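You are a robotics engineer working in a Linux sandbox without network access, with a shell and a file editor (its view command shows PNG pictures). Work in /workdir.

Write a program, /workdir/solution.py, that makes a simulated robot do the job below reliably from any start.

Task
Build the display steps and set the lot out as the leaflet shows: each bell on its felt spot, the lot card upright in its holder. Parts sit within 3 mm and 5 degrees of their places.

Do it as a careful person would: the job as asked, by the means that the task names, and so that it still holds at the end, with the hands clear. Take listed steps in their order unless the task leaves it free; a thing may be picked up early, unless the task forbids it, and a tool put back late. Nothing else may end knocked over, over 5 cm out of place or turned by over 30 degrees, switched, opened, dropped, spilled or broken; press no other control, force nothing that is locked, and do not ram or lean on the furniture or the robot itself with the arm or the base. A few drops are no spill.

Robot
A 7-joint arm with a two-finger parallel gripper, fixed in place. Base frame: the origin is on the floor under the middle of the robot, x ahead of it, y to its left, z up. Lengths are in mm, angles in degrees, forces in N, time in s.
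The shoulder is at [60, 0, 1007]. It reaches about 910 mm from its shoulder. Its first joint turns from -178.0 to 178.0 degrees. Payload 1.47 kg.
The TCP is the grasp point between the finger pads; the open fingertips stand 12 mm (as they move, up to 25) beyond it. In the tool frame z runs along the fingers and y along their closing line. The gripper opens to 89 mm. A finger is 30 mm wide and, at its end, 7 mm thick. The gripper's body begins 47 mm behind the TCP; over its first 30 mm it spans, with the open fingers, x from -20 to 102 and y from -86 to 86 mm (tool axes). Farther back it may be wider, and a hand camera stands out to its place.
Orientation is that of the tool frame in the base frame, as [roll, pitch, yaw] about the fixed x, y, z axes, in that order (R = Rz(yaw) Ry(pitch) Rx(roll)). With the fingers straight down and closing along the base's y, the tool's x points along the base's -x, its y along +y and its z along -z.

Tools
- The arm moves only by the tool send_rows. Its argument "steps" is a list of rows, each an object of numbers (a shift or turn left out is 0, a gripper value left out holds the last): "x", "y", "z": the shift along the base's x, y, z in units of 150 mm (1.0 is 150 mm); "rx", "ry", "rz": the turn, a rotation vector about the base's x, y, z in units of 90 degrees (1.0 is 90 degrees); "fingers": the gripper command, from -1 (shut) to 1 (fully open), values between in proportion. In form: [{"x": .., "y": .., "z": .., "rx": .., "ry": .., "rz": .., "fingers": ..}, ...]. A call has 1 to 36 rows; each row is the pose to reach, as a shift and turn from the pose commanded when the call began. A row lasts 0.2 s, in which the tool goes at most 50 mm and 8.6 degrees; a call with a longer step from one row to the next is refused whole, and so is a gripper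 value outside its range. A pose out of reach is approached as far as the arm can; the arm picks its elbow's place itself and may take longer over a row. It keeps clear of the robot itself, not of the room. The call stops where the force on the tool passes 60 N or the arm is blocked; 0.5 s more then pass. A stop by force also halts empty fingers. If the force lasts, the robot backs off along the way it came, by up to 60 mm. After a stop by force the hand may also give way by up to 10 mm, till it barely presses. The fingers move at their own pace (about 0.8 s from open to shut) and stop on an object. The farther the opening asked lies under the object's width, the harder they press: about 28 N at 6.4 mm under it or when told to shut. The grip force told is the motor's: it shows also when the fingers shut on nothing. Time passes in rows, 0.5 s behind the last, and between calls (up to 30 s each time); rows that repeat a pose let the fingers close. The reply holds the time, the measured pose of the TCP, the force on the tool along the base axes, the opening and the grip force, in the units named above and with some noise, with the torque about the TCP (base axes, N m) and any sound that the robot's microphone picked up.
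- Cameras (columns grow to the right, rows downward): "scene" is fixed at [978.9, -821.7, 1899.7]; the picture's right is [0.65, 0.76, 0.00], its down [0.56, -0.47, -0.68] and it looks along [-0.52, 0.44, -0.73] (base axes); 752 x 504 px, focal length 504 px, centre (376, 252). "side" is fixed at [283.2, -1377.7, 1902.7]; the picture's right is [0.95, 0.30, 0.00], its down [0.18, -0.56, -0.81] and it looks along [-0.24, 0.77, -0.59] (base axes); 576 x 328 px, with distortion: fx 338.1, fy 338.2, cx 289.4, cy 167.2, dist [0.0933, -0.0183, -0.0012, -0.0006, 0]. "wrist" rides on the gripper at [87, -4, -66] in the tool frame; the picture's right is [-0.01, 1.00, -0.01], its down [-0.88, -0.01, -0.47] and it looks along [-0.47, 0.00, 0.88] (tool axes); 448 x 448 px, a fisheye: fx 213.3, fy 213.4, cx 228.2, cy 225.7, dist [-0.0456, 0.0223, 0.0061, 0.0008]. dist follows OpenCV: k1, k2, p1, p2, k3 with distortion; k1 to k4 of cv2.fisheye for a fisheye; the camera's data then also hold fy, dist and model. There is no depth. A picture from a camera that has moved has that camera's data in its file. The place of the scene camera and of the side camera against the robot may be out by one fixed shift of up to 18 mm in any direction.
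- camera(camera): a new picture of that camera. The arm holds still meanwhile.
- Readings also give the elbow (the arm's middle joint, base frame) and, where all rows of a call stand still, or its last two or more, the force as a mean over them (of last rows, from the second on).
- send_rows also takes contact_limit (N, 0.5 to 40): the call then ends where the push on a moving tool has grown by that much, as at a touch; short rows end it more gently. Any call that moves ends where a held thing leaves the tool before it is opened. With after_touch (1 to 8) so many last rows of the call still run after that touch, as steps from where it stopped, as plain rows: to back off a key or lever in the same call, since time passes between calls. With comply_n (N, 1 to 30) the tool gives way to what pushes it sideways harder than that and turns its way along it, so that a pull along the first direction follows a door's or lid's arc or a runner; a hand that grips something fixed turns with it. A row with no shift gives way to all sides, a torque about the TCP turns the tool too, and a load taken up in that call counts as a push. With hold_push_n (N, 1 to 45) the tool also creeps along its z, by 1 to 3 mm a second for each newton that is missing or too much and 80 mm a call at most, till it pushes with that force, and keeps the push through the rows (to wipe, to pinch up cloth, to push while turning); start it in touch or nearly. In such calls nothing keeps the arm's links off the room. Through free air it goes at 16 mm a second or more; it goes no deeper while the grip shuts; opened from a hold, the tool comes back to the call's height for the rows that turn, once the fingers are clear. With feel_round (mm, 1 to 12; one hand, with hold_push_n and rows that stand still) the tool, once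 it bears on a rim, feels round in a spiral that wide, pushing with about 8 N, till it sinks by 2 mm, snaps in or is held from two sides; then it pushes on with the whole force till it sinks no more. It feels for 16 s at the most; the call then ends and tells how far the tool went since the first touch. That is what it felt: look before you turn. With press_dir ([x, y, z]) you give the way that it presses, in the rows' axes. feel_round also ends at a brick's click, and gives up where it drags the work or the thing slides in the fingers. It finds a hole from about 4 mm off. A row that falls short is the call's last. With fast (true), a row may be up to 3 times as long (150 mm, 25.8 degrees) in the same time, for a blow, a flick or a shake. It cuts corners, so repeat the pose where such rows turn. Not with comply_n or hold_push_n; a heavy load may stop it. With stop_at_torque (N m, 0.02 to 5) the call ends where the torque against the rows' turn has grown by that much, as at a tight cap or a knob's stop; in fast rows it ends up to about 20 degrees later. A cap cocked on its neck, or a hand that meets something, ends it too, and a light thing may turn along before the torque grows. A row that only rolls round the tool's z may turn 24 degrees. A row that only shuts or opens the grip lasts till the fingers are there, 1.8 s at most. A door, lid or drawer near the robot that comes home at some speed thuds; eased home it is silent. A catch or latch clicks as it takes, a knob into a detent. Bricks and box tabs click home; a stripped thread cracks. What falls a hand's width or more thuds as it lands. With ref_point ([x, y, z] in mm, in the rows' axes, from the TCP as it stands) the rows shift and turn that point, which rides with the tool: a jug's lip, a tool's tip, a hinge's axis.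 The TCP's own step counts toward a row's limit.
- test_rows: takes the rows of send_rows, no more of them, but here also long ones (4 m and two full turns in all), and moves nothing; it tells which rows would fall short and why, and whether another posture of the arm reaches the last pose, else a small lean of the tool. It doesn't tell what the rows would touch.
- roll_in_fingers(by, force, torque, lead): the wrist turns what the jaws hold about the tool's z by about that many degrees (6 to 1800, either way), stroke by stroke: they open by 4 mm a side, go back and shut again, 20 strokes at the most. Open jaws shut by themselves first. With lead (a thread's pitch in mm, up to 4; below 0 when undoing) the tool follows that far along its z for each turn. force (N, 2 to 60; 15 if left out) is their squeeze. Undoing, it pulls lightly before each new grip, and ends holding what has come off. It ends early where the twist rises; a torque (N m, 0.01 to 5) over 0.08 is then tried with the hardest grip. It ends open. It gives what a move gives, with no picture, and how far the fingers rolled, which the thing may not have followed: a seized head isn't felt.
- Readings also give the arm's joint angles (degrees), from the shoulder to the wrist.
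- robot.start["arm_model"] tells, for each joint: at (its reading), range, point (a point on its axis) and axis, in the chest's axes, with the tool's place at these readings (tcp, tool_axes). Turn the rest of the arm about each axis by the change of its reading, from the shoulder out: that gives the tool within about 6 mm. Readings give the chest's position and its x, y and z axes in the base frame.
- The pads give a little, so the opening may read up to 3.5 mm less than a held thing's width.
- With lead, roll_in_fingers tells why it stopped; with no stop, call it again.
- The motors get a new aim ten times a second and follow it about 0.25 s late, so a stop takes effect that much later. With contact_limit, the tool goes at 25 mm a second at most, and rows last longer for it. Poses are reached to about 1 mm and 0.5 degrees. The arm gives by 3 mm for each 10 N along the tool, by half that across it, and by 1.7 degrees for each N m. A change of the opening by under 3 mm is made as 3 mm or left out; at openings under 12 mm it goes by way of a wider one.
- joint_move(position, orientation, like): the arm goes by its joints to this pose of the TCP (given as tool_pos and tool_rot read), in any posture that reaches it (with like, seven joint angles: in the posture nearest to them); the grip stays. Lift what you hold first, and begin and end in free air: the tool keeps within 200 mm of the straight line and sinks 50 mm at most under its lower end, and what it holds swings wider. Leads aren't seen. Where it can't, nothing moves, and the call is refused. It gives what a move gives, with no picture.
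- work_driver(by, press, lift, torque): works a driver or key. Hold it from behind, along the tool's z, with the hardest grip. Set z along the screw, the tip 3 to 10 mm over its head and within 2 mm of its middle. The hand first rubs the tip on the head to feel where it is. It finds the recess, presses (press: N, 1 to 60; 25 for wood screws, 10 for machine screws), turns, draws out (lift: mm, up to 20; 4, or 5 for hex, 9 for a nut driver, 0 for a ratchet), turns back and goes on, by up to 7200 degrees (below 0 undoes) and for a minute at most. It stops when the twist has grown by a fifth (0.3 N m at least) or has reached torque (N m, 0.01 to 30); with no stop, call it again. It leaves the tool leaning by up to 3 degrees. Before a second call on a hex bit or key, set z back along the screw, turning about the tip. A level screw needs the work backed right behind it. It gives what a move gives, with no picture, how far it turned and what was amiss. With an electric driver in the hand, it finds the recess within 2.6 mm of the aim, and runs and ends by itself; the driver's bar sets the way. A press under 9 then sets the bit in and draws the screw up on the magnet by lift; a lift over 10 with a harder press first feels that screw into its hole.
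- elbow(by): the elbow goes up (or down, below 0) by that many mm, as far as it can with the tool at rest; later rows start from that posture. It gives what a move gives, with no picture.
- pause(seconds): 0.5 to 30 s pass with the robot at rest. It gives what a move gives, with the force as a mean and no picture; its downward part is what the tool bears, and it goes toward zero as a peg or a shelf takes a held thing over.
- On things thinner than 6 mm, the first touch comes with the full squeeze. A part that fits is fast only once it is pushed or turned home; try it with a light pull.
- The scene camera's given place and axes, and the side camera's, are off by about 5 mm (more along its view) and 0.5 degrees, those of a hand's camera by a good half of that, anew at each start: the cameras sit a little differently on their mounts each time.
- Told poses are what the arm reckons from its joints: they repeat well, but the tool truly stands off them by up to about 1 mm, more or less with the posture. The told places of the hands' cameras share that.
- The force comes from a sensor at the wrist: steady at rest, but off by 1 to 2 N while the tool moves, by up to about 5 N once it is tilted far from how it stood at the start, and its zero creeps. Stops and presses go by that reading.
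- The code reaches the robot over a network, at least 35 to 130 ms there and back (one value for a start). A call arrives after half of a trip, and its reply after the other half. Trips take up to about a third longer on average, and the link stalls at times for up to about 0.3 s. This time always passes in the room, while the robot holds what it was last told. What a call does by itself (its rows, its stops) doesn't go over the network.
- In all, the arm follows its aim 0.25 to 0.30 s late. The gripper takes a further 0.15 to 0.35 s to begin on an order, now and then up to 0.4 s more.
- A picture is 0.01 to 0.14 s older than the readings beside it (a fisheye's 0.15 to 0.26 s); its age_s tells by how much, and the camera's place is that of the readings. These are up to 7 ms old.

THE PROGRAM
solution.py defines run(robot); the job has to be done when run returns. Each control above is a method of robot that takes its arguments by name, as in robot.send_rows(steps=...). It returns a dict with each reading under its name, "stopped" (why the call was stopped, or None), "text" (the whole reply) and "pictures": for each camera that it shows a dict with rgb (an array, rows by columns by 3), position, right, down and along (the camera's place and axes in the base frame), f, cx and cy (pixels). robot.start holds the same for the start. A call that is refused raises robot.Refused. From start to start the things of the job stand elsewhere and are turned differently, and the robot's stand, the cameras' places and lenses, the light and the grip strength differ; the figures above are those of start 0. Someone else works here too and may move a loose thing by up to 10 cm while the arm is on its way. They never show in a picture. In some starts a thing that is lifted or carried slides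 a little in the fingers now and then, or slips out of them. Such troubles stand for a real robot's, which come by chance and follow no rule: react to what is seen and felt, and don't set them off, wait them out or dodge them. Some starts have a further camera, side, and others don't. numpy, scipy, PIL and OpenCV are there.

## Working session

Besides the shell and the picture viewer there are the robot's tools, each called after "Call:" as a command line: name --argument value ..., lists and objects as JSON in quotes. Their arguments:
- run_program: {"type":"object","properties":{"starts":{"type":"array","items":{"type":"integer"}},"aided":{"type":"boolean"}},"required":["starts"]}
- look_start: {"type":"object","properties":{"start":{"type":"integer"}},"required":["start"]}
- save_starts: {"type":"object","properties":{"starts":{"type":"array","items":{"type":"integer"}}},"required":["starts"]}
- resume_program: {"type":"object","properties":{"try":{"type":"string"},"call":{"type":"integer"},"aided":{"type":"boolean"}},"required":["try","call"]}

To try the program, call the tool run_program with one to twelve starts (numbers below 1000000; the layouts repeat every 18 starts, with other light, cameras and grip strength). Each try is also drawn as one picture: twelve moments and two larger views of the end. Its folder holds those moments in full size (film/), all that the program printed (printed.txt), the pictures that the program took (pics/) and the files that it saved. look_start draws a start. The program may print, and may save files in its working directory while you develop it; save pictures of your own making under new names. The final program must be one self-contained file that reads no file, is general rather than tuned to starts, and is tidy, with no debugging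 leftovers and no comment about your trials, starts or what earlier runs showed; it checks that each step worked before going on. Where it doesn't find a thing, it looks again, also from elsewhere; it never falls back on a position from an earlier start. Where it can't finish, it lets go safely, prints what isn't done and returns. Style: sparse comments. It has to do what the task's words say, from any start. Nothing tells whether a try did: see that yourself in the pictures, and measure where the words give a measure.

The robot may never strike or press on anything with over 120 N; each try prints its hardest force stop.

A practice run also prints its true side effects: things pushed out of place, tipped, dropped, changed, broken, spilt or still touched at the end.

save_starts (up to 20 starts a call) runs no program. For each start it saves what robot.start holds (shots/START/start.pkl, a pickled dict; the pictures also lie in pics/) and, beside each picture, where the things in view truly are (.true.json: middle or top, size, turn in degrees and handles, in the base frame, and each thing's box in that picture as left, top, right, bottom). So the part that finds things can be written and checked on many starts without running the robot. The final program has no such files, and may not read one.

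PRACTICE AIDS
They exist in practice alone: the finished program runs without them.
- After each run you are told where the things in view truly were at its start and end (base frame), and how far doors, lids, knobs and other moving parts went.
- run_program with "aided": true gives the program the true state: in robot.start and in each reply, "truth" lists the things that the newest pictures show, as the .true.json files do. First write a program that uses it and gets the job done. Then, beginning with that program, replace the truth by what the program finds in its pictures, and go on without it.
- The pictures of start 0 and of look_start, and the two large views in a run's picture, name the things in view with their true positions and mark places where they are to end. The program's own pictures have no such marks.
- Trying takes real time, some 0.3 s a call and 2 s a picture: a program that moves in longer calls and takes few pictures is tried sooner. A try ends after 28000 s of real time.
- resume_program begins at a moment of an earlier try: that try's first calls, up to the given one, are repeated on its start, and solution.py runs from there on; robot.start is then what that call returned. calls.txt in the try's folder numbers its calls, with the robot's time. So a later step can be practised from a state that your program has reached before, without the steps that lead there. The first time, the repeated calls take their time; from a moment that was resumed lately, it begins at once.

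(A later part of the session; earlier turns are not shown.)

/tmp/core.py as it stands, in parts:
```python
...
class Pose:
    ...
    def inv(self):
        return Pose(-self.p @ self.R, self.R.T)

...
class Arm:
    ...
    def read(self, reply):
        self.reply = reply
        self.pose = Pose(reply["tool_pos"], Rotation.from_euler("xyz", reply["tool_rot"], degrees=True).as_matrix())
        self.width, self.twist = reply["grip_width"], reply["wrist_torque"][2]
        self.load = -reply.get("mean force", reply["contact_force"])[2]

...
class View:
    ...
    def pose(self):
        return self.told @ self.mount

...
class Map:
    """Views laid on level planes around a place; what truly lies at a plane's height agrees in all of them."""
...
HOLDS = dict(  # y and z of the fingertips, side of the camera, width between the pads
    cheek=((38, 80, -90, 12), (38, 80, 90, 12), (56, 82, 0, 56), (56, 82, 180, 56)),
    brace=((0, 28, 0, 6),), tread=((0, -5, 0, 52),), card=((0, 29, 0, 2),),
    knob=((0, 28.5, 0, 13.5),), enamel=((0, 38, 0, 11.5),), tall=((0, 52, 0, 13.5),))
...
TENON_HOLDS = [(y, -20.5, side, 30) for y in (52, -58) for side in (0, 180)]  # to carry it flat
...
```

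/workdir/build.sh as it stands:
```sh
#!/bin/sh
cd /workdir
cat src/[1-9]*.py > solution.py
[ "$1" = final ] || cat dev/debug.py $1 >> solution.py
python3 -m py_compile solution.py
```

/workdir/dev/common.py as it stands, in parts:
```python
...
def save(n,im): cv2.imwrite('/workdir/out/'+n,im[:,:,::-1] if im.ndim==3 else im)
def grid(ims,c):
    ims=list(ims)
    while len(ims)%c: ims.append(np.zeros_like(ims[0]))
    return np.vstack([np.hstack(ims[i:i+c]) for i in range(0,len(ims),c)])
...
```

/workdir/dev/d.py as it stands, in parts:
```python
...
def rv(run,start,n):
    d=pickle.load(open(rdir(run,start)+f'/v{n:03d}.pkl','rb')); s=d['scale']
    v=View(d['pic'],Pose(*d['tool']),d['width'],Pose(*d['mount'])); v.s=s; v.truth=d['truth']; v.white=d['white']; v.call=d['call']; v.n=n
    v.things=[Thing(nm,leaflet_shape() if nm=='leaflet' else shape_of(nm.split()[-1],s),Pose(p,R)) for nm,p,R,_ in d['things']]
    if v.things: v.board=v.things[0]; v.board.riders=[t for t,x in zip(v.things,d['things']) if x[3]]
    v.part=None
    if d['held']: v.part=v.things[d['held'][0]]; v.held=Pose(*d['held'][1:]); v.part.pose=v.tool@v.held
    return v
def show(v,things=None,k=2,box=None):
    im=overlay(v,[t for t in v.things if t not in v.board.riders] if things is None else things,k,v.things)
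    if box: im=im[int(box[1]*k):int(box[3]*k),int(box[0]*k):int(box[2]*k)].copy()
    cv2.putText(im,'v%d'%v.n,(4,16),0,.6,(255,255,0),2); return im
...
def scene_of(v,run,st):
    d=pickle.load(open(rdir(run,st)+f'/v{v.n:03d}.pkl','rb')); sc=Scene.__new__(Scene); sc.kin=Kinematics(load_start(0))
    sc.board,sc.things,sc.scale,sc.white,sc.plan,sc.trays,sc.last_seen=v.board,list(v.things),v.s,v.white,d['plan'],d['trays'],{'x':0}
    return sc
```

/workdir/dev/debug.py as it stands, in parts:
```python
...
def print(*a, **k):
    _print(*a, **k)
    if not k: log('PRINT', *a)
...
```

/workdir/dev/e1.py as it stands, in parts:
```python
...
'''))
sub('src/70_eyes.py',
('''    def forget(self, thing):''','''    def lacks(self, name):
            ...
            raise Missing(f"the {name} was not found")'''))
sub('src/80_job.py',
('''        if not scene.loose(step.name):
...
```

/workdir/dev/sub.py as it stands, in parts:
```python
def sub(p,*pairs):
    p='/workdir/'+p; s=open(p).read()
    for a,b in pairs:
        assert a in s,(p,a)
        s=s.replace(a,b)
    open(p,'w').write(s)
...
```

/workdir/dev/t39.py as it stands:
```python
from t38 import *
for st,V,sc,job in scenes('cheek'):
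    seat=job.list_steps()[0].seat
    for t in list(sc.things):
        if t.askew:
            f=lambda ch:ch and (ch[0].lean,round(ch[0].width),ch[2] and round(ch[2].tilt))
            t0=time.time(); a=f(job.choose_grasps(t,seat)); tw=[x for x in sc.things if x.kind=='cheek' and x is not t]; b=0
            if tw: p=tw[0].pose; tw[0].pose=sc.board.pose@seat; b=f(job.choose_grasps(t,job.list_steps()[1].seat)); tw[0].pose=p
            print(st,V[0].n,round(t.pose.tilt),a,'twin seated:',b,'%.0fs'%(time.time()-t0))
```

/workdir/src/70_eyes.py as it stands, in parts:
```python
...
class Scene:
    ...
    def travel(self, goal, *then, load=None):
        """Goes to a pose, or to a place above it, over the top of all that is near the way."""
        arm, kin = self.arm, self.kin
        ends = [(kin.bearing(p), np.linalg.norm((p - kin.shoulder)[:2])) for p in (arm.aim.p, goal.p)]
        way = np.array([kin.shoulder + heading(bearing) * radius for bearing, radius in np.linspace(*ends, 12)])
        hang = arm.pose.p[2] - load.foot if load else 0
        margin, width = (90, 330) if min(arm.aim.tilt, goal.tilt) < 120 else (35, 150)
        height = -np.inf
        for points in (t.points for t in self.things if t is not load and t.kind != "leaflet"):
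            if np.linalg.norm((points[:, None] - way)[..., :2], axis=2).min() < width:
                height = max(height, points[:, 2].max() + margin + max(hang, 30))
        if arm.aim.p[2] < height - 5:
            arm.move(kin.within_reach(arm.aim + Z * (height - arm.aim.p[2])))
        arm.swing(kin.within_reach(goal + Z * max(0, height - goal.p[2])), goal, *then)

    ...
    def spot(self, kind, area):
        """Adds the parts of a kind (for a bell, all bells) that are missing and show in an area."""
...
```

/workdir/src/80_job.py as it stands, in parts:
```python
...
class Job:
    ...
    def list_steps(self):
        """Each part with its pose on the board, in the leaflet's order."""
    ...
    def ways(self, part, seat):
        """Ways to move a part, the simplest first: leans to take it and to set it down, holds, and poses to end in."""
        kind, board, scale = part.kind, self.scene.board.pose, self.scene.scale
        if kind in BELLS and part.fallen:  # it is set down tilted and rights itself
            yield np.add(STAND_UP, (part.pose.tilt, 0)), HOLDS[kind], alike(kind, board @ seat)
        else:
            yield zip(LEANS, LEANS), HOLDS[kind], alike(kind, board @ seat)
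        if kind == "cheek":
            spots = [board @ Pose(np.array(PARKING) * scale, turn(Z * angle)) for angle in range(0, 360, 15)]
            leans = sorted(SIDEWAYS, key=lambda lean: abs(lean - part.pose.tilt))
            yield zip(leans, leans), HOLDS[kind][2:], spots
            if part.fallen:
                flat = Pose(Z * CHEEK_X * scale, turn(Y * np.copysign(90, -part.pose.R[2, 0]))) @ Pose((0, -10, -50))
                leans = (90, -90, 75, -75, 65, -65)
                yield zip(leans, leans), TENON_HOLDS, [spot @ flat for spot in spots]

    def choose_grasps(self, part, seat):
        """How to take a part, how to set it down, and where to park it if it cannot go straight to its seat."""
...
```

Call:
run_program --starts '[38,39,40,41,42,43,44,45]' --aided true

```text
start 38: the program ran to its end; ended at 759 s after 407 calls; force stops 0; side effects: none; picture: runs/020_start38/film.png
truly, at the start (base frame, mm): display board middle [529.0, 221.0, 761.0], turned 170.0 degrees; stepped cheek middle [764.0, -40.0, 811.0], turned -148.0 degrees; stepped cheek middle [803.0, -16.0, 811.0], turned -148.0 degrees; slotted brace middle [380.0, 529.0, 778.0], turned 138.0 degrees; display tread middle [246.0, 387.0, 766.0], turned 138.0 degrees; display tread middle [293.0, 440.0, 766.0], turned 139.0 degrees; display tread middle [340.0, 492.0, 766.0], turned 138.0 degrees; brass knob bell middle [765.0, -124.0, 775.0], turned 47.0 degrees; nickel knob bell middle [591.0, -69.0, 775.0], turned -140.0 degrees; copper knob bell middle [676.0, -208.0, 775.0], turned 74.0 degrees; blue enamel bell middle [663.0, -51.0, 784.0], turned 74.0 degrees; red enamel bell middle [670.0, 8.0, 784.0], turned 75.0 degrees; green enamel bell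 middle [652.0, -160.0, 784.0], turned -101.0 degrees; tall nickel bell middle [752.0, -175.0, 795.0], turned 48.0 degrees; tall copper bell middle [700.0, -148.0, 795.0], turned 31.0 degrees; tall brass bell middle [716.0, -35.0, 795.0], turned -139.0 degrees
truly, at the end (base frame, mm): display board middle [529.0, 221.0, 761.0], turned 170.0 degrees; stepped cheek middle [605.0, 186.0, 809.0], turned 170.0 degrees; stepped cheek middle [447.0, 215.0, 809.0], turned 170.0 degrees; slotted brace middle [513.0, 133.0, 831.0], turned -10.0 degrees; display tread middle [536.0, 253.0, 795.0], turned -10.0 degrees; display tread middle [493.0, 226.0, 800.0], turned 117.0 degrees; display tread middle [526.0, 201.0, 827.0], turned -10.0 degrees; brass knob bell middle [765.0, -124.0, 775.0], turned 47.0 degrees; nickel knob bell middle [591.0, -69.0, 775.0], turned -140.0 degrees; copper knob bell middle [676.0, -208.0, 775.0], turned 74.0 degrees; blue enamel bell middle [663.0, -51.0, 784.0], turned 74.0 degrees; red enamel bell middle [670.0, 8.0, 784.0], turned 75.0 degrees; green enamel bell middle [652.0, -160.0, 784.0], turned -101.0 degrees; tall nickel bell middle [752.0, -175.0, 795.0], turned 48.0 degrees; tall copper bell middle [700.0, -148.0, 795.0], turned 31.0 degrees; tall brass bell middle [716.0, -35.0, 795.0], turned -139.0 degrees
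Setting the cheek: test drop.
Setting the tread: test drop.
Setting the tread: there is no way to grip the tread.
Setting the tread: there is no way to grip the tread.
Setting the tread: there is no way to grip the tread.
Setting the tread: there is no way to grip the tread.
Setting the tread: there is no way to grip the tread.
Setting the tread: there is no way to grip the tread.
Setting the tread: there is no way to grip the tread.
Setting the tread: there is no way to grip the tread.
FAILED tread

start 39: the program ran to its end; ended at 456 s after 181 calls; force stops 0; side effects: none; picture: runs/020_start39/film.png
truly, at the start (base frame, mm): display board middle [456.0, 367.0, 753.0], turned -97.0 degrees; stepped cheek middle [723.0, 209.0, 801.0], turned -133.0 degrees; stepped cheek middle [754.0, 241.0, 801.0], turned -133.0 degrees; slotted brace middle [245.0, 627.0, 769.0], turned 137.0 degrees; display tread middle [113.0, 491.0, 758.0], turned 137.0 degrees; display tread middle [160.0, 541.0, 758.0], turned 137.0 degrees; display tread middle [208.0, 583.0, 758.0], turned 137.0 degrees; brass knob bell middle [694.0, 35.0, 767.0], turned -34.0 degrees; nickel knob bell middle [563.0, 141.0, 767.0], turned 7.0 degrees; copper knob bell middle [651.0, 75.0, 767.0], turned -160.0 degrees; blue enamel bell middle [679.0, 116.0, 775.0], turned 90.0 degrees; red enamel bell middle [610.0, 108.0, 775.0], turned -38.0 degrees; green enamel bell middle [758.0, 92.0, 775.0], turned -131.0 degrees; tall nickel bell middle [614.0, 169.0, 785.0], turned -115.0 degrees; tall copper bell middle [670.0, 175.0, 785.0], turned -174.0 degrees; tall brass bell middle [633.0, 226.0, 785.0], turned 36.0 degrees
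truly, at the end (base frame, mm): display board middle [456.0, 367.0, 753.0], turned -97.0 degrees; stepped cheek middle [486.0, 441.0, 799.0], turned -97.0 degrees; stepped cheek middle [797.0, 270.0, 757.0], turned 47.0 degrees; slotted brace middle [245.0, 627.0, 769.0], turned 137.0 degrees; display tread middle [113.0, 491.0, 758.0], turned 137.0 degrees; display tread middle [160.0, 541.0, 758.0], turned 137.0 degrees; display tread middle [208.0, 583.0, 758.0], turned 137.0 degrees; brass knob bell middle [694.0, 36.0, 767.0], turned -34.0 degrees; nickel knob bell middle [563.0, 141.0, 767.0], turned 7.0 degrees; copper knob bell middle [651.0, 75.0, 767.0], turned -160.0 degrees; blue enamel bell middle [679.0, 116.0, 775.0], turned 90.0 degrees; red enamel bell middle [610.0, 108.0, 775.0], turned -38.0 degrees; green enamel bell middle [758.0, 92.0, 775.0], turned -131.0 degrees; tall nickel bell middle [614.0, 169.0, 785.0], turned -115.0 degrees; tall copper bell middle [670.0, 175.0, 785.0], turned -174.0 degrees; tall brass bell middle [633.0, 226.0, 785.0], turned 36.0 degrees
Setting the cheek: test drop.
Setting the cheek: there is no way to grip the cheek.
Setting the cheek: there is no way to grip the cheek.
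Setting the cheek: there is no way to grip the cheek.
Setting the cheek: there is no way to grip the cheek.
Setting the cheek: there is no way to grip the cheek.
Setting the cheek: there is no way to grip the cheek.
Setting the cheek: there is no way to grip the cheek.
FAILED cheek

start 40: the program ran to its end; ended at 532 s after 342 calls; force stops 0; side effects: none; picture: runs/020_start40/film.png
truly, at the start (base frame, mm): display board middle [486.0, 148.0, 751.0], turned 59.0 degrees; stepped cheek middle [684.0, -59.0, 801.0], turned -135.0 degrees; stepped cheek middle [716.0, -27.0, 801.0], turned -135.0 degrees; slotted brace middle [418.0, 472.0, 768.0], turned 122.0 degrees; display tread middle [251.0, 373.0, 756.0], turned 122.0 degrees; display tread middle [310.0, 410.0, 756.0], turned 122.0 degrees; display tread middle [374.0, 456.0, 756.0], turned 119.0 degrees; brass knob bell middle [517.0, -122.0, 765.0], turned 22.0 degrees; nickel knob bell middle [586.0, -110.0, 765.0], turned 70.0 degrees; copper knob bell middle [621.0, -230.0, 765.0], turned -62.0 degrees; blue enamel bell middle [662.0, -162.0, 775.0], turned 172.0 degrees; red enamel bell middle [569.0, -34.0, 775.0], turned 156.0 degrees; green enamel bell middle [559.0, -145.0, 775.0], turned 43.0 degrees; tall nickel bell middle [728.0, -164.0, 785.0], turned 131.0 degrees; tall copper bell middle [669.0, -111.0, 785.0], turned -166.0 degrees; tall brass bell middle [601.0, -175.0, 785.0], turned -60.0 degrees
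truly, at the end (base frame, mm): display board middle [488.0, 147.0, 751.0], turned 59.0 degrees; stepped cheek middle [429.0, 89.0, 799.0], turned 59.0 degrees; stepped cheek middle [511.0, 227.0, 799.0], turned 59.0 degrees; slotted brace middle [411.0, 193.0, 821.0], turned 59.0 degrees; display tread middle [517.0, 131.0, 785.0], turned -121.0 degrees; display tread middle [469.0, 158.0, 817.0], turned 59.0 degrees; display tread middle [425.0, 186.0, 850.0], turned 59.0 degrees; brass knob bell middle [517.0, -122.0, 765.0], turned 22.0 degrees; nickel knob bell middle [586.0, -110.0, 765.0], turned 70.0 degrees; copper knob bell middle [621.0, -230.0, 765.0], turned -62.0 degrees; blue enamel bell middle [662.0, -162.0, 775.0], turned 172.0 degrees; red enamel bell middle [569.0, -34.0, 775.0], turned 156.0 degrees; green enamel bell middle [559.0, -145.0, 775.0], turned 43.0 degrees; tall nickel bell middle [728.0, -164.0, 785.0], turned 131.0 degrees; tall copper bell middle [669.0, -111.0, 785.0], turned -166.0 degrees; tall brass bell middle [601.0, -175.0, 785.0], turned -60.0 degrees
Setting the cheek: test drop.
Setting the tread: test drop.
steps are built

start 41: the program ran to its end; ended at 578 s after 371 calls; force stops 0; side effects: none; picture: runs/020_start41/film.png
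truly, at the start (base frame, mm): display board middle [477.0, 245.0, 747.0], turned 123.0 degrees; stepped cheek middle [701.0, 19.0, 799.0], turned -132.0 degrees; stepped cheek middle [733.0, 55.0, 799.0], turned -132.0 degrees; slotted brace middle [300.0, 594.0, 764.0], turned 137.0 degrees; display tread middle [159.0, 450.0, 752.0], turned -39.0 degrees; display tread middle [209.0, 503.0, 752.0], turned 137.0 degrees; display tread middle [259.0, 557.0, 752.0], turned 137.0 degrees; brass knob bell middle [715.0, -50.0, 762.0], turned 114.0 degrees; nickel knob bell middle [674.0, -78.0, 762.0], turned -128.0 degrees; copper knob bell middle [605.0, 40.0, 762.0], turned 30.0 degrees; blue enamel bell middle [589.0, -7.0, 771.0], turned -153.0 degrees; red enamel bell middle [521.0, -50.0, 771.0], turned 103.0 degrees; green enamel bell middle [756.0, -79.0, 771.0], turned 25.0 degrees; tall nickel bell middle [646.0, -157.0, 781.0], turned -77.0 degrees; tall copper bell middle [566.0, -70.0, 781.0], turned 124.0 degrees; tall brass bell middle [656.0, 0.0, 781.0], turned -153.0 degrees
truly, at the end (base frame, mm): display board middle [477.0, 245.0, 747.0], turned 123.0 degrees; stepped cheek middle [504.0, 164.0, 797.0], turned 123.0 degrees; stepped cheek middle [414.0, 303.0, 797.0], turned 123.0 degrees; slotted brace middle [399.0, 195.0, 819.0], turned -57.0 degrees; display tread middle [505.0, 263.0, 782.0], turned 123.0 degrees; display tread middle [458.0, 233.0, 815.0], turned -57.0 degrees; display tread middle [412.0, 203.0, 849.0], turned -57.0 degrees; brass knob bell middle [715.0, -50.0, 762.0], turned 114.0 degrees; nickel knob bell middle [674.0, -78.0, 762.0], turned -128.0 degrees; copper knob bell middle [605.0, 40.0, 762.0], turned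 30.0 degrees; blue enamel bell middle [589.0, -7.0, 771.0], turned -153.0 degrees; red enamel bell middle [521.0, -50.0, 771.0], turned 103.0 degrees; green enamel bell middle [756.0, -79.0, 771.0], turned 25.0 degrees; tall nickel bell middle [646.0, -157.0, 781.0], turned -77.0 degrees; tall copper bell middle [566.0, -70.0, 781.0], turned 124.0 degrees; tall brass bell middle [656.0, 0.0, 781.0], turned -153.0 degrees
Setting the cheek: test drop.
Setting the tread: test drop.
steps are built

start 42: the program ran to its end; ended at 491 s after 335 calls; force stops 0; side effects: none; picture: runs/020_start42/film.png
truly, at the start (base frame, mm): display board middle [373.0, 304.0, 745.0], turned 11.0 degrees; stepped cheek middle [672.0, 220.0, 794.0], turned -121.0 degrees; stepped cheek middle [695.0, 259.0, 794.0], turned -121.0 degrees; slotted brace middle [179.0, 654.0, 761.0], turned 147.0 degrees; display tread middle [70.0, 497.0, 750.0], turned 142.0 degrees; display tread middle [108.0, 555.0, 750.0], turned 147.0 degrees; display tread middle [141.0, 608.0, 750.0], turned 147.0 degrees; brass knob bell middle [517.0, 126.0, 759.0], turned -140.0 degrees; nickel knob bell middle [660.0, 39.0, 759.0], turned 3.0 degrees; copper knob bell middle [681.0, 95.0, 759.0], turned -119.0 degrees; blue enamel bell middle [560.0, 104.0, 768.0], turned 63.0 degrees; red enamel bell middle [587.0, 171.0, 768.0], turned -92.0 degrees; green enamel bell middle [729.0, 148.0, 768.0], turned -94.0 degrees; tall nickel bell middle [614.0, 68.0, 778.0], turned 68.0 degrees; tall copper bell middle [637.0, 186.0, 778.0], turned -153.0 degrees; tall brass bell middle [558.0, 236.0, 778.0], turned -128.0 degrees
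truly, at the end (base frame, mm): display board middle [373.0, 304.0, 745.0], turned 11.0 degrees; stepped cheek middle [292.0, 310.0, 792.0], turned 10.0 degrees; stepped cheek middle [447.0, 338.0, 792.0], turned 11.0 degrees; slotted brace middle [356.0, 390.0, 814.0], turned 10.0 degrees; display tread middle [378.0, 273.0, 778.0], turned 10.0 degrees; display tread middle [369.0, 324.0, 810.0], turned 11.0 degrees; display tread middle [360.0, 375.0, 842.0], turned 11.0 degrees; brass knob bell middle [517.0, 126.0, 759.0], turned -140.0 degrees; nickel knob bell middle [660.0, 39.0, 759.0], turned 3.0 degrees; copper knob bell middle [681.0, 95.0, 759.0], turned -119.0 degrees; blue enamel bell middle [560.0, 104.0, 768.0], turned 63.0 degrees; red enamel bell middle [587.0, 171.0, 768.0], turned -92.0 degrees; green enamel bell middle [729.0, 148.0, 768.0], turned -94.0 degrees; tall nickel bell middle [614.0, 68.0, 778.0], turned 68.0 degrees; tall copper bell middle [637.0, 186.0, 778.0], turned -153.0 degrees; tall brass bell middle [558.0, 236.0, 778.0], turned -128.0 degrees
Setting the cheek: test drop.
Setting the tread: test drop.
steps are built

start 43: the program ran to its end; ended at 401 s after 248 calls; force stops 0; side effects: none; picture: runs/020_start43/film.png
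truly, at the start (base frame, mm): display board middle [477.0, 209.0, 761.0], turned 29.0 degrees; stepped cheek middle [749.0, -4.0, 809.0], turned -140.0 degrees; stepped cheek middle [783.0, 24.0, 809.0], turned -140.0 degrees; slotted brace middle [385.0, 548.0, 777.0], turned 136.0 degrees; display tread middle [263.0, 388.0, 766.0], turned 141.0 degrees; display tread middle [298.0, 448.0, 766.0], turned 138.0 degrees; display tread middle [344.0, 498.0, 766.0], turned 138.0 degrees; brass knob bell middle [567.0, -14.0, 775.0], turned -68.0 degrees; nickel knob bell middle [613.0, -82.0, 775.0], turned 4.0 degrees; copper knob bell middle [652.0, -32.0, 775.0], turned -67.0 degrees; blue enamel bell middle [690.0, -179.0, 783.0], turned -72.0 degrees; red enamel bell middle [639.0, -121.0, 783.0], turned -18.0 degrees; green enamel bell middle [728.0, -155.0, 783.0], turned 62.0 degrees; tall nickel bell middle [630.0, 32.0, 793.0], turned -10.0 degrees; tall copper bell middle [749.0, -104.0, 793.0], turned -139.0 degrees; tall brass bell middle [699.0, -100.0, 793.0], turned -127.0 degrees
truly, at the end (base frame, mm): display board middle [477.0, 209.0, 761.0], turned 29.0 degrees; stepped cheek middle [400.0, 188.0, 807.0], turned 29.0 degrees; stepped cheek middle [535.0, 264.0, 807.0], turned 29.0 degrees; slotted brace middle [435.0, 284.0, 829.0], turned 30.0 degrees; display tread middle [267.0, 397.0, 766.0], turned 143.0 degrees; display tread middle [298.0, 448.0, 766.0], turned 138.0 degrees; display tread middle [344.0, 498.0, 766.0], turned 138.0 degrees; brass knob bell middle [567.0, -14.0, 775.0], turned -68.0 degrees; nickel knob bell middle [613.0, -82.0, 775.0], turned 4.0 degrees; copper knob bell middle [652.0, -32.0, 775.0], turned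 -67.0 degrees; blue enamel bell middle [690.0, -179.0, 783.0], turned -72.0 degrees; red enamel bell middle [639.0, -121.0, 783.0], turned -18.0 degrees; green enamel bell middle [728.0, -155.0, 783.0], turned 61.0 degrees; tall nickel bell middle [630.0, 32.0, 793.0], turned -10.0 degrees; tall copper bell middle [749.0, -104.0, 793.0], turned -139.0 degrees; tall brass bell middle [699.0, -100.0, 793.0], turned -127.0 degrees
Setting the cheek: test drop.
Setting the cheek: the part slipped out of the fingers.
Setting the tread: the part slipped out of the fingers.
olution.py", line 1634, in spot
    log('spot v%d' % area.views[-1].n, kind, *['%s %.2f %s %d' % (t.name, t.support, t.pose.p.round(), t.pose.tilt) + '*' * t.askew for t in self.things[n:]]); return r
                                                                                                                      ~~~~^~~~~~~~~
TypeError: can't multiply sequence by non-int of type 'numpy.bool'

start 44: the program ran to its end; ended at 306 s after 187 calls; force stops 0; side effects: none; picture: runs/020_start44/film.png
truly, at the start (base frame, mm): display board middle [516.0, 159.0, 751.0], turned 36.0 degrees; stepped cheek middle [774.0, -37.0, 803.0], turned -127.0 degrees; stepped cheek middle [803.0, 1.0, 803.0], turned 53.0 degrees; slotted brace middle [447.0, 517.0, 768.0], turned 133.0 degrees; display tread middle [296.0, 381.0, 756.0], turned 133.0 degrees; display tread middle [349.0, 432.0, 756.0], turned 136.0 degrees; display tread middle [415.0, 471.0, 756.0], turned 138.0 degrees; brass knob bell middle [654.0, -79.0, 766.0], turned -17.0 degrees; nickel knob bell middle [694.0, -175.0, 766.0], turned -154.0 degrees; copper knob bell middle [754.0, -169.0, 766.0], turned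 -77.0 degrees; blue enamel bell middle [621.0, -116.0, 775.0], turned -19.0 degrees; red enamel bell middle [802.0, -178.0, 775.0], turned -11.0 degrees; green enamel bell middle [657.0, -144.0, 775.0], turned -53.0 degrees; tall nickel bell middle [669.0, -12.0, 786.0], turned -137.0 degrees; tall copper bell middle [752.0, -225.0, 786.0], turned 55.0 degrees; tall brass bell middle [753.0, -89.0, 786.0], turned -65.0 degrees
truly, at the end (base frame, mm): display board middle [517.0, 163.0, 751.0], turned 35.0 degrees; stepped cheek middle [436.0, 133.0, 801.0], turned 35.0 degrees; stepped cheek middle [518.0, 185.0, 813.0], turned -118.0 degrees; slotted brace middle [447.0, 517.0, 768.0], turned 133.0 degrees; display tread middle [296.0, 381.0, 756.0], turned 133.0 degrees; display tread middle [349.0, 432.0, 756.0], turned 136.0 degrees; display tread middle [415.0, 471.0, 756.0], turned 138.0 degrees; brass knob bell middle [654.0, -79.0, 766.0], turned -17.0 degrees; nickel knob bell middle [694.0, -175.0, 766.0], turned -154.0 degrees; copper knob bell middle [754.0, -169.0, 766.0], turned -77.0 degrees; blue enamel bell middle [619.0, -120.0, 775.0], turned -15.0 degrees; red enamel bell middle [802.0, -178.0, 775.0], turned -11.0 degrees; green enamel bell middle [657.0, -144.0, 775.0], turned -53.0 degrees; tall nickel bell middle [638.0, -65.0, 756.0], turned 121.0 degrees; tall copper bell middle [752.0, -225.0, 786.0], turned 55.0 degrees; tall brass bell middle [753.0, -89.0, 786.0], turned -65.0 degrees
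Setting the cheek: test drop.
Setting the cheek: the cheek is not where it was.
olution.py", line 1634, in spot
    log('spot v%d' % area.views[-1].n, kind, *['%s %.2f %s %d' % (t.name, t.support, t.pose.p.round(), t.pose.tilt) + '*' * t.askew for t in self.things[n:]]); return r
                                                                                                                      ~~~~^~~~~~~~~
TypeError: can't multiply sequence by non-int of type 'numpy.bool'

start 45: the program ran to its end; ended at 388 s after 268 calls; force stops 0; side effects: none; picture: runs/020_start45/film.png
truly, at the start (base frame, mm): display board middle [528.0, 132.0, 748.0], turned 46.0 degrees; stepped cheek middle [784.0, -62.0, 796.0], turned -145.0 degrees; stepped cheek middle [821.0, -37.0, 796.0], turned -145.0 degrees; slotted brace middle [374.0, 516.0, 764.0], turned 148.0 degrees; display tread middle [263.0, 355.0, 753.0], turned 148.0 degrees; display tread middle [306.0, 416.0, 753.0], turned 148.0 degrees; display tread middle [351.0, 473.0, 753.0], turned 143.0 degrees; brass knob bell middle [777.0, -188.0, 762.0], turned -63.0 degrees; nickel knob bell middle [663.0, -73.0, 762.0], turned -8.0 degrees; copper knob bell middle [615.0, -60.0, 762.0], turned -147.0 degrees; blue enamel bell middle [690.0, -32.0, 770.0], turned -109.0 degrees; red enamel bell middle [674.0, -176.0, 770.0], turned 70.0 degrees; green enamel bell middle [641.0, -112.0, 770.0], turned 134.0 degrees; tall nickel bell middle [728.0, -146.0, 780.0], turned 87.0 degrees; tall copper bell middle [732.0, -76.0, 780.0], turned -139.0 degrees; tall brass bell middle [714.0, -227.0, 780.0], turned -9.0 degrees
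truly, at the end (base frame, mm): display board middle [528.0, 132.0, 748.0], turned 46.0 degrees; stepped cheek middle [459.0, 91.0, 794.0], turned 46.0 degrees; stepped cheek middle [568.0, 202.0, 794.0], turned 46.0 degrees; slotted brace middle [465.0, 193.0, 816.0], turned 46.0 degrees; display tread middle [551.0, 110.0, 781.0], turned 46.0 degrees; display tread middle [426.0, 245.0, 799.0], turned 142.0 degrees; display tread middle [348.0, 467.0, 753.0], turned 143.0 degrees; brass knob bell middle [777.0, -188.0, 762.0], turned -63.0 degrees; nickel knob bell middle [659.0, -77.0, 762.0], turned -8.0 degrees; copper knob bell middle [615.0, -60.0, 762.0], turned -147.0 degrees; blue enamel bell middle [690.0, -32.0, 770.0], turned -109.0 degrees; red enamel bell middle [674.0, -176.0, 770.0], turned 70.0 degrees; green enamel bell middle [641.0, -112.0, 770.0], turned 134.0 degrees; tall nickel bell middle [728.0, -146.0, 780.0], turned 87.0 degrees; tall copper bell middle [732.0, -76.0, 780.0], turned -139.0 degrees; tall brass bell middle [714.0, -227.0, 780.0], turned -9.0 degrees
Setting the cheek: test drop.
Setting the tread: test drop.
olution.py", line 1634, in spot
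    log('spot v%d' % area.views[-1].n, kind, *['%s %.2f %s %d' % (t.name, t.support, t.pose.p.round(), t.pose.tilt) + '*' * t.askew for t in self.things[n:]]); return r
                                                                                                                      ~~~~^~~~~~~~~
TypeError: can't multiply sequence by non-int of type 'numpy.bool'
```

```bash
cd /workdir && sed -i "s/'\*' \* t.askew/'*' * bool(t.askew)/" dev/debug.py && ./build.sh; cd runs; for s in 38 39 40 41 42 43 44 45; do echo "== $s"; awk '/DROP/{p=1} p&&/DROP|spot|pick (cheek|tread)|PRINT|STOPPED/' 020_start$s/log.txt | grep -v "test drop\|log(" | cut -c8-130 | head -11; done
```

```text
== 38
c58 PRINT DROP cheek [-164.  230.  170.]
c72 spot v18 cheek cheek 0.69 [639. 152. 769.] 90*
c87 pick cheek w 0.13 lean 85 side 180 [-0.3  0.3 -0.2]
c114 pick cheek w 0.06 lean 0 side -90 [ 0.1 -0.4 -0.1]
c148 pick cheek w 0.13 lean 20 side 180 [ 0.5 -0.2 -0.3]
c179 spot v39 brace brace 0.81 [380. 530. 755.] 0
c229 pick tread w 0.04 lean 0 side 0 [-0.1 -0.1  0.3]
c266 pick tread w 0.04 lean 0 side 0 [-0.1 -0.3  0.3]
c270 PRINT DROP tread [ 196. -200.  170.]
c285 spot v59 tread tread 0.82 [493. 228. 796.] 20*
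c301 pick tread w 0.04 lean 0 side 0 [0.3 0.1 0.2]
== 39
c93 PRINT DROP cheek [-35. -10. 190.]
c107 spot v25 cheek cheek 0.72 [762. 231. 768.] 103*
c107 PRINT Setting the cheek: there is no way to grip the cheek.
c119 spot v28 cheek cheek 0.75 [762. 231. 768.] 103*
c119 PRINT Setting the cheek: there is no way to grip the cheek.
c131 spot v31 cheek cheek 0.75 [762. 231. 768.] 103*
c131 PRINT Setting the cheek: there is no way to grip the cheek.
c143 spot v34 cheek cheek 0.75 [762. 231. 768.] 103*
c143 PRINT Setting the cheek: there is no way to grip the cheek.
c155 spot v37 cheek cheek 0.75 [762. 231. 768.] 103*
c155 PRINT Setting the cheek: there is no way to grip the cheek.
== 40
c58 PRINT DROP cheek [ -0.   1. 194.]
c72 spot v18 cheek cheek 0.63 [689. -63. 744.] 0
c86 pick cheek w 0.07 lean 0 side -90 [-0.1 -0.  -0. ]
c121 pick cheek w 0.07 lean 0 side -90 [ 0.6 -0.4 -0.5]
c152 spot v35 brace brace 0.73 [418. 473. 745.] 0
c212 pick tread w 0.19 lean 0 side 0 [ 0.1 -0.2  0.3]
c216 PRINT DROP tread [ 224. -204.  170.]
c232 spot v48 tread tread 0.69 [486. 164. 802.] 28*
c248 pick tread w 0.19 lean 0 side 0 [-0.4 -0.3  0.4]
c285 pick tread w -0.21 lean 0 side 0 [ 0.1 -0.1 -0. ]
c322 pick tread w 0.19 lean 0 side 0 [-0.5 -0.4  2. ]
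== 41
c94 PRINT DROP cheek [-246.  185.  170.]
c108 spot v25 cheek cheek 0.79 [500. 233. 758.] 85*
c123 pick cheek w 0.30 lean 85 side 180 [ 0.4 -0.2  0.2]
c150 pick cheek w 0.13 lean 0 side -90 [-0.3 -0.3 -0.4]
c181 spot v39 brace brace 0.80 [300. 594. 740.] 0
c239 pick tread w -0.34 lean 0 side 0 [-1.3 -0.3  0.2]
c276 pick tread w -0.34 lean 0 side 0 [ 0.  -0.5  0.3]
c280 PRINT DROP tread [ 216. -232.  170.]
c295 spot v59 tread tread 0.80 [438. 279. 800.] 32*
c314 pick tread w 0.16 lean 0 side 0 [-4.2 -0.4  5.9]
c351 pick tread w -0.34 lean 0 side 0 [-0.4 -0.3 -0.1]
== 42
c59 PRINT DROP cheek [-260.   66.  170.]
c73 spot v18 cheek cheek 0.74 [415. 277. 747.] 0
c87 pick cheek w -0.01 lean 0 side -90 [0.9 0.2 0.1]
c121 pick cheek w -0.01 lean 0 side -90 [-0.2  0.3 -0.4]
c152 spot v35 brace brace 0.78 [179. 654. 738.] 0
c204 pick tread w -0.36 lean 0 side 0 [0.2 0.4 0.3]
c244 pick tread w -0.36 lean 0 side 0 [ 0.3  0.1 -0.1]
c281 pick tread w -0.36 lean 0 side 0 [0.4 0.4 0.7]
c285 PRINT DROP tread [ 46. -50. 170.]
c299 spot v62 tread tread 0.84 [190. 560. 766.] 17*
c315 pick tread w -0.36 lean 0 side 0 [0.7 0.5 0.1]
== 43
c57 PRINT DROP cheek [-0.  0. 80.]
c72 spot v18 cheek cheek 0.75 [752.  -8. 754.] 0
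c86 pick cheek w 0.13 lean 10 side 90 [ 0.6 -0.1  0.1]
c88 STOPPED stopped in row 5: the held thing left the tool; the commanded pose is now the measured one
c88 PRINT Setting the cheek: the part slipped out of the fingers.
c101 spot v24 cheek cheek 0.75 [753.  -9. 754.] 0
c115 pick cheek w 0.13 lean 10 side 90 [ 0.5  0.1 -0.2]
c150 pick cheek w 0.13 lean 15 side 90 [ 0.6 -0.1  0.5]
c183 spot v41 brace brace 0.75 [385. 548. 754.] 0
c233 pick tread w 0.01 lean 0 side 0 [0.7 0.  0.3]
c236 STOPPED stopped in row 3: the held thing left the tool; the commanded pose is now the measured one
== 44
c103 PRINT DROP cheek [-24.  -1. 142.]
c117 spot v25 cheek cheek 0.74 [765.  20. 761.] 89*
c132 pick cheek w 0.09 lean 90 side 180 [ 0.2 -0.   1.9]
c159 pick cheek w 0.07 lean 85 side 180 [-0.6  0.3  1.5]
c176 PRINT Setting the cheek: the cheek is not where it was.
f.spot(wanted.split()[-1], area)
"solution.py", line 1634, in spot
c187 PRINT olution.py", line 1634, in spot
== 45
c58 PRINT DROP cheek [-159.   75.  170.]
c72 spot v18 cheek cheek 0.62 [635.  -1. 742.] 0
c86 pick cheek w 0.13 lean 0 side -90 [ 0.2  0.  -0. ]
c121 pick cheek w 0.13 lean 30 side 90 [ 0.  -0.3  0.2]
c151 spot v35 brace brace 0.83 [374. 516. 741.] 0
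c212 pick tread w 0.02 lean 0 side 0 [-0.4  0.   7.1]
c249 pick tread w 0.02 lean 0 side 0 [-0.  -0.1  0.1]
c253 PRINT DROP tread [ 145. -182.  170.]
f.spot(wanted.split()[-1], area)
"solution.py", line 1634, in spot
c268 PRINT olution.py", line 1634, in spot
```

```bash
cd /workdir/runs; awk '/DROP/{p=1} p' 020_start44/log.txt | cut -c1-140 | head -44
```

```text
 162.5 c103 PRINT DROP cheek [-24.  -1. 142.]
 162.5 c104 TEXT heard: thud
 165.3 c105 PRINT Setting the cheek: test drop.
 178.1 c117 spot v25 cheek cheek 0.74 [765.  20. 761.] 89*
 215.0 c122   confirm v26 cheek True 0.77 [ 0.01  0.02 -0.17] 87.67
 217.6 c125   confirm v27 cheek True 0.77 [ 0.04  0.01 -0.12] 1.72
 226.7 c132 pick cheek w 0.09 lean 90 side 180 [ 0.2 -0.   1.9]
 237.6 c139   held v29 cheek 0.82 [-0.2 -0.1  0.5] [-0.1  0.3  0. ] w 30.00 lag [ 0.57 -0.24] 
 243.0 c140 touch cheek [ 0.4 -0.2  0.3] free
 245.5 c141 touch cheek [ 1.2 -0.5  5.9] 
 254.8 c149   confirm v30 cheek True 0.83 [ 0.11 -0.72 -0.02] -1.79
 257.6 c152   confirm v31 cheek True 0.77 [-0.18  0.1  -0.02] -4.22
 266.5 c159 pick cheek w 0.07 lean 85 side 180 [-0.6  0.3  1.5]
 275.7 c166   held v33 cheek 0.56 [-0.2 -0.3  2.3] [3.3 0.1 0.2] w 56.40 lag [-0.14  0.29] 
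 281.1 c167 touch cheek [ 0.1  0.2 -0.4] free
 283.1 c168 touch cheek [-0.2  0.5  8.8] 
 293.8 c176   confirm v34 cheek False 0.43 [0. 0. 0.] 0.00
 293.8 c176 PRINT Setting the cheek: the cheek is not where it was.
 305.8 c187 Traceback (most recent call last):
  File "solution.py", line 1714, in run
    job.carry_out(step)
    ~~~~~~~~~~~~~^^^^^^
  File "solution.py", line 1561, in carry_out
    self.pick(step)
    ~~~~~~~~~^^^^^^
  File "solution.py", line 1286, in pick
    scene.search(step.name)
    ~~~~~~~~~~~~^^^^^^^^^^^
  File "solution.py", line 1159, in search
    self.spot(wanted.split()[-1], area)
    ~~~~~~~~~^^^^^^^^^^^^^^^^^^^^^^^^^^
  File "solution.py", line 1634, in spot
    log('spot v%d' % area.views[-1].n, kind, *['%s %.2f %s %d' % (t.name, t.support, t.pose.p.round(), t.pose.tilt) + '*' * t.askew for t in
                                                                                                                      ~~~~^~~~~~~~~
TypeError: can't multiply sequence by non-int of type 'numpy.bool'

 305.8 c187 PRINT olution.py", line 1634, in spot
    log('spot v%d' % area.views[-1].n, kind, *['%s %.2f %s %d' % (t.name, t.support, t.pose.p.round(), t.pose.tilt) + '*' * t.askew for t in
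                                                                                                                      ~~~~^~~~~~~~~
TypeError: can't multiply sequence by non-int of type 'numpy.bool'
```

```bash
cd /workdir/dev; awk '$1>=152 && $1<=176' ../runs/020_start44/replies.txt | grep -v camera | sed 's/| joint angles.*//; s/wrist_torque[^|]*|//; s/time_s[^|]*|//; s/| mean force[^|]*//; s/| finger.*//; s/contact_//g; s/tool_//g' | cut -c1-170; python3 - <<'E'
from d import *
for n in range(26,38):
    v=rv(20,44,n); print(n,v.call,v.board.pose.p.round(1),[(t['centre'],t['yaw'],t['tilt']) for t in v.truth if 'board' in t['name'] or 'cheek' in t['name'] and t['centre'][0]>470], [(t.pose(Z*59.5*v.s).round(),round(t.pose.yaw)) for t in v.things if t.kind=='cheek' and t not in v.board.riders])
save('a.png',grid([show(rv(20,44,n),None,1.5) for n in (33,34)],2))
E
```

```text
153 send_rows {}  pos: [579.9, 231.4, 816.6] | rot: [-179.9, 5.0, 81.3] | force: [0.2, -0.1, -0.2] |  grip_width: 72.1 
154 send_rows {'limit': 6}  pos: [579.7, 231.3, 791.0] | rot: [-179.9, 5.0, 81.3] | force: [0.0, 0.1, -0.1] |  grip_width: 72.1 
155 send_rows {'limit': 6}  pos: [579.8, 231.4, 776.9] | rot: [-179.9, 5.0, 81.3] | force: [0.2, 0.0, -0.1] |  grip_width: 72.1 
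156 send_rows {}  pos: [579.5, 232.0, 778.0] | rot: [-179.7, 4.8, 81.2] | force: [-0.9, 2.2, 2.3] |  grip_width: 55.9 
157 pause {'seconds': 0.5}  pos: [579.6, 231.8, 778.0] | rot: [-179.7, 4.8, 81.2] | force: [-0.7, 2.4, 2.4] |  grip_width: 55.9 
158 pause {'seconds': 0.5}  pos: [579.6, 231.8, 778.0] | rot: [-179.7, 4.8, 81.2] | force: [-0.5, 2.4, 2.3] |  grip_width: 55.9 
160 send_rows {}  pos: [579.8, 231.3, 796.2] | rot: [-179.8, 4.8, 81.3] | force: [0.2, 0.0, -1.0] |  grip_width: 55.9 
161 send_rows {}  pos: [579.1, 230.7, 876.6] | rot: [-179.8, 4.8, 81.2] | force: [0.0, 0.2, -0.9] |  grip_width: 55.9 
162 send_rows {}  pos: [580.0, 231.6, 969.4] | rot: [-179.8, 4.8, 81.3] | force: [0.2, 0.1, -1.1] |  grip_width: 55.9 
163 joint_move {}  pos: [571.2, 153.0, 970.5] | rot: [178.4, -85.0, 68.2] | force: [0.6, 1.5, -0.5] |  grip_width: 56.4 
164 send_rows {}  pos: [571.1, 153.9, 952.8] | rot: [177.7, -85.1, 68.9] | force: [0.5, 1.2, -0.3] |  grip_width: 56.4 
165 pause {'seconds': 0.5}  pos: [571.0, 153.8, 952.7] | rot: [177.8, -85.0, 68.8] | force: [0.4, 1.2, -0.3] |  grip_width: 56.4 
167 send_rows {'limit': 6}  pos: [571.5, 153.4, 857.7] | rot: [-145.8, -84.2, 32.2] | force: [0.7, 1.3, -0.2] |  grip_width: 55.9 
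168 send_rows {'limit': 4}  pos: [571.2, 153.7, 852.9] | rot: [-145.7, -84.2, 32.0] | force: [0.5, 1.1, 1.0] |  grip_width: 55.9 
169 send_rows {}  pos: [571.2, 153.7, 852.8] | rot: [-145.6, -84.2, 32.0] | force: [0.6, 1.2, 0.4] |  grip_width: 72.1 
170 send_rows {}  pos: [574.2, 152.1, 912.5] | rot: [-145.7, -84.1, 32.1] | force: [0.6, 1.2, 0.3] |  grip_width: 72.1 
171 send_rows {}  pos: [574.1, 151.9, 982.0] | rot: [-146.2, -84.1, 32.6] | force: [0.7, 1.3, 0.3] |  grip_width: 72.1 
172 joint_move {}  pos: [562.6, 177.2, 982.1] | rot: [179.9, -0.2, 156.4] | force: [0.2, 0.1, -0.2] |  grip_width: 72.1 
173 send_rows {}  pos: [562.5, 177.0, 982.0] | rot: [179.9, -0.2, 156.3] | force: [0.2, 0.2, -0.1] |  grip_width: 28.1 
174 send_rows {}  pos: [562.1, 177.2, 969.1] | rot: [179.9, -0.2, 156.3] | force: [0.2, 0.1, -0.1] |  grip_width: 28.1 
175 pause {'seconds': 0.5}  pos: [562.1, 177.2, 968.8] | rot: [179.9, -0.2, 156.3] | force: [0.2, 0.2, 0.0] |  grip_width: 28.1 
26 122 [518.5 160.9 754.1] [([518.0, 160.0, 751.0], 36.0, 0), ([720.0, -20.0, 761.0], 172.0, 90)] [(array([720., -19., 761.]), 116)]
27 125 [518.5 160.9 754.1] [([518.0, 160.0, 751.0], 36.0, 0), ([720.0, -20.0, 761.0], 172.0, 90)] [(array([721., -19., 761.]), -156)]
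28 132 [518.5 160.9 754.1] [([518.0, 160.0, 751.0], 36.0, 0), ([720.0, -20.0, 761.0], 18.0, 90)] [(array([721., -19., 761.]), -154)]
29 139 [518.5 160.9 754.1] [([518.0, 160.0, 751.0], 36.0, 0), ([519.0, 203.0, 861.0], -49.0, 90)] [(array([520., 203., 860.]), 92)]
30 149 [518.5 160.9 754.1] [([518.0, 160.0, 751.0], 36.0, 0), ([519.0, 202.0, 760.0], -178.0, 90)] [(array([519., 203., 760.]), -166)]
31 152 [518.5 160.9 754.1] [([518.0, 160.0, 751.0], 36.0, 0), ([519.0, 202.0, 760.0], -178.0, 90)] [(array([519., 202., 760.]), -167)]
32 159 [518.5 160.9 754.1] [([518.0, 160.0, 751.0], 36.0, 0), ([518.0, 202.0, 760.0], -75.0, 90)] [(array([519., 202., 760.]), -172)]
33 166 [518.5 160.9 754.1] [([517.0, 163.0, 751.0], 35.0, 0), ([523.0, 184.0, 914.0], -111.0, 9)] [(array([527., 192., 914.]), -114)]
34 176 [518.5 160.9 754.1] [([517.0, 163.0, 751.0], 35.0, 0), ([518.0, 185.0, 813.0], -118.0, 0)] [(array([528., 192., 813.]), -114)]
35 181 [518.5 160.9 754.1] [([517.0, 163.0, 751.0], 35.0, 0), ([518.0, 185.0, 813.0], -118.0, 0)] []
36 184 [518.5 160.9 754.1] [([517.0, 163.0, 751.0], 35.0, 0), ([518.0, 185.0, 813.0], -118.0, 0)] []
37 187 [518.5 160.9 754.1] [([517.0, 163.0, 751.0], 35.0, 0), ([518.0, 185.0, 813.0], -118.0, 0)] []
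```

```bash
cd /workdir/dev && python3 - <<'E'
from sub import *
sub('src/80_job.py',('''                leans = (90, -90, 75, -75, 65, -65)
                yield zip(leans, leans), TENON_HOLDS, [spot @ flat for spot in spots]
''','''                for leans, holds in (((90, -90, 75, -75, 65, -65), TENON_HOLDS), ((105, 120, 135), HOLDS[kind][2:])):
                    yield zip(leans, leans), holds, [spot @ flat for spot in spots]
'''))
sub('src/70_eyes.py',('hang = arm.pose.p[2] - load.foot if load else 0','hang = -min((arm.pose.inv(load.points) @ end.R[2]).min() for end in (arm.aim, goal)) if load else 0'))
E
python3 t39.py | grep None; python3 - <<'E'
from d import *
v=rv(20,39,26); sc=scene_of(v,20,39); V=[rv(20,39,n) for n in (26,27,28)]; c=np.array([762,231,768.]); sc.last_seen={'cheek':c}; sc.spot('cheek',Map(V,c,260,1.5)); t=sc.things[-1]
job=Job.__new__(Job); job.scene,job.kin=sc,sc.kin; ch=job.choose_grasps(t,job.list_steps()[1].seat); print(t.name,ch and (ch[0].lean,ch[0].width))
E
awk '$1>=201 && $1<=212' ../runs/020_start45/replies.txt | grep -v camera | sed 's/| joint angles.*//; s/tool_rot[^|]*|//; s/time_s[^|]*|//; s/| mean force[^|]*//; s/| finger.*//; s/contact_//g; s/tool_//g' | cut -c1-170; grep -h "touch None\|pick tread" ../runs/020_*/log.txt | grep -A1 None | cut -c8-70; grep -B8 "c212 pick" ../runs/020_start45/log.txt | grep confirm
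```

```text
31 16 10 None twin seated: (40, 12, None) 1s
32 16 40 (25, 12, None) twin seated: (-25, 12, None) 0s
32 16 11 (30, 12, None) twin seated: (35, 12, None) 1s
34 16 90 None twin seated: None 0s
34 22 90 None twin seated: None 0s
35 16 11 (30, 53, None) twin seated: (30, 53, None) 1s
36 16 52 (0, 12, None) twin seated: (0, 12, None) 0s
cheek None
201 send_rows {'limit': 6}  pos: [263.1, 355.1, 773.3] |  force: [-0.1, -0.2, 1.0] | wrist_torque: [-0.04, 0.01, 0.02] | grip_width: 49.2 
202 send_rows {}  pos: [263.1, 355.1, 774.7] |  force: [0.2, 0.2, 0.1] | wrist_torque: [-0.04, 0.01, 0.01] | grip_width: 48.8 
203 send_rows {'limit': 6}  pos: [264.9, 358.6, 774.5] |  force: [0.0, 0.1, -0.1] | wrist_torque: [-0.02, -0.01, 0.01] | grip_width: 48.8 
204 send_rows {'limit': 6}  pos: [265.4, 359.3, 771.0] |  force: [0.2, 0.3, 0.2] | wrist_torque: [-0.04, 0.01, 0.02] | grip_width: 48.8 
205 send_rows {}  pos: [264.5, 358.7, 771.9] |  force: [0.4, 0.3, 0.0] | wrist_torque: [-0.02, 0.02, 0.02] | grip_width: 48.8 
206 send_rows {'limit': 6}  pos: [260.8, 352.1, 772.9] |  force: [1.3, 2.3, 1.7] | wrist_torque: [-0.05, -0.04, 0.05] | grip_width: 49.2 
207 send_rows {'limit': 6}  pos: [260.9, 352.1, 772.9] |  force: [0.4, 1.0, 2.4] | wrist_torque: [-0.08, -0.03, 0.03] | grip_width: 48.8 
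208 send_rows {}  pos: [261.1, 352.2, 773.4] |  force: [0.7, 0.9, 1.1] | wrist_torque: [0.02, -0.04, 0.03] | grip_width: 48.8 
209 send_rows {}  pos: [260.5, 351.5, 773.8] |  force: [-0.2, -0.2, 0.1] | wrist_torque: [0.0, -0.02, 0.03] | grip_width: 48.0 
210 pause {'seconds': 0.5}  pos: [260.5, 351.6, 773.8] |  force: [-0.1, -0.2, 0.3] | wrist_torque: [0.0, -0.01, 0.04] | grip_width: 48.0 
211 pause {'seconds': 0.5}  pos: [260.5, 351.6, 773.8] |  force: [-0.3, 0.0, 0.2] | wrist_torque: [-0.02, -0.02, 0.03] | grip_width: 48.0 
c309 touch None [1.9 1.7 5.8] 
c314 pick tread w 0.16 lean 0 side 0 [-4.2 -0.4  5.9]

c237 touch None [0.1 0.6 5.9] 
c244 pick tread w -0.36 lean 0 side 0 [ 0.3  0.1 -0.1]

c201 touch None [0.2 0.  6.6] 
c204 touch None [0.4 0.8 4.3] 
c207 touch None [-0.4 -0.4  6.2] 
c212 pick tread w 0.02 lean 0 side 0 [-0.4  0.   7.1]
 296.1 c189   confirm v42 board True 0.84 [-0.25  0.55  0.03] -0.10
 296.1 c189   confirm v42 brace True 0.88 [-0.71 -0.2  -0.01] -0.07
 302.0 c194   confirm v43 tread True 0.78 [-0.41 -0.16 -0.02] 0.02
 304.6 c197   confirm v44 tread True 0.82 [ 0.21 -0.11 -0.07] 0.02
```

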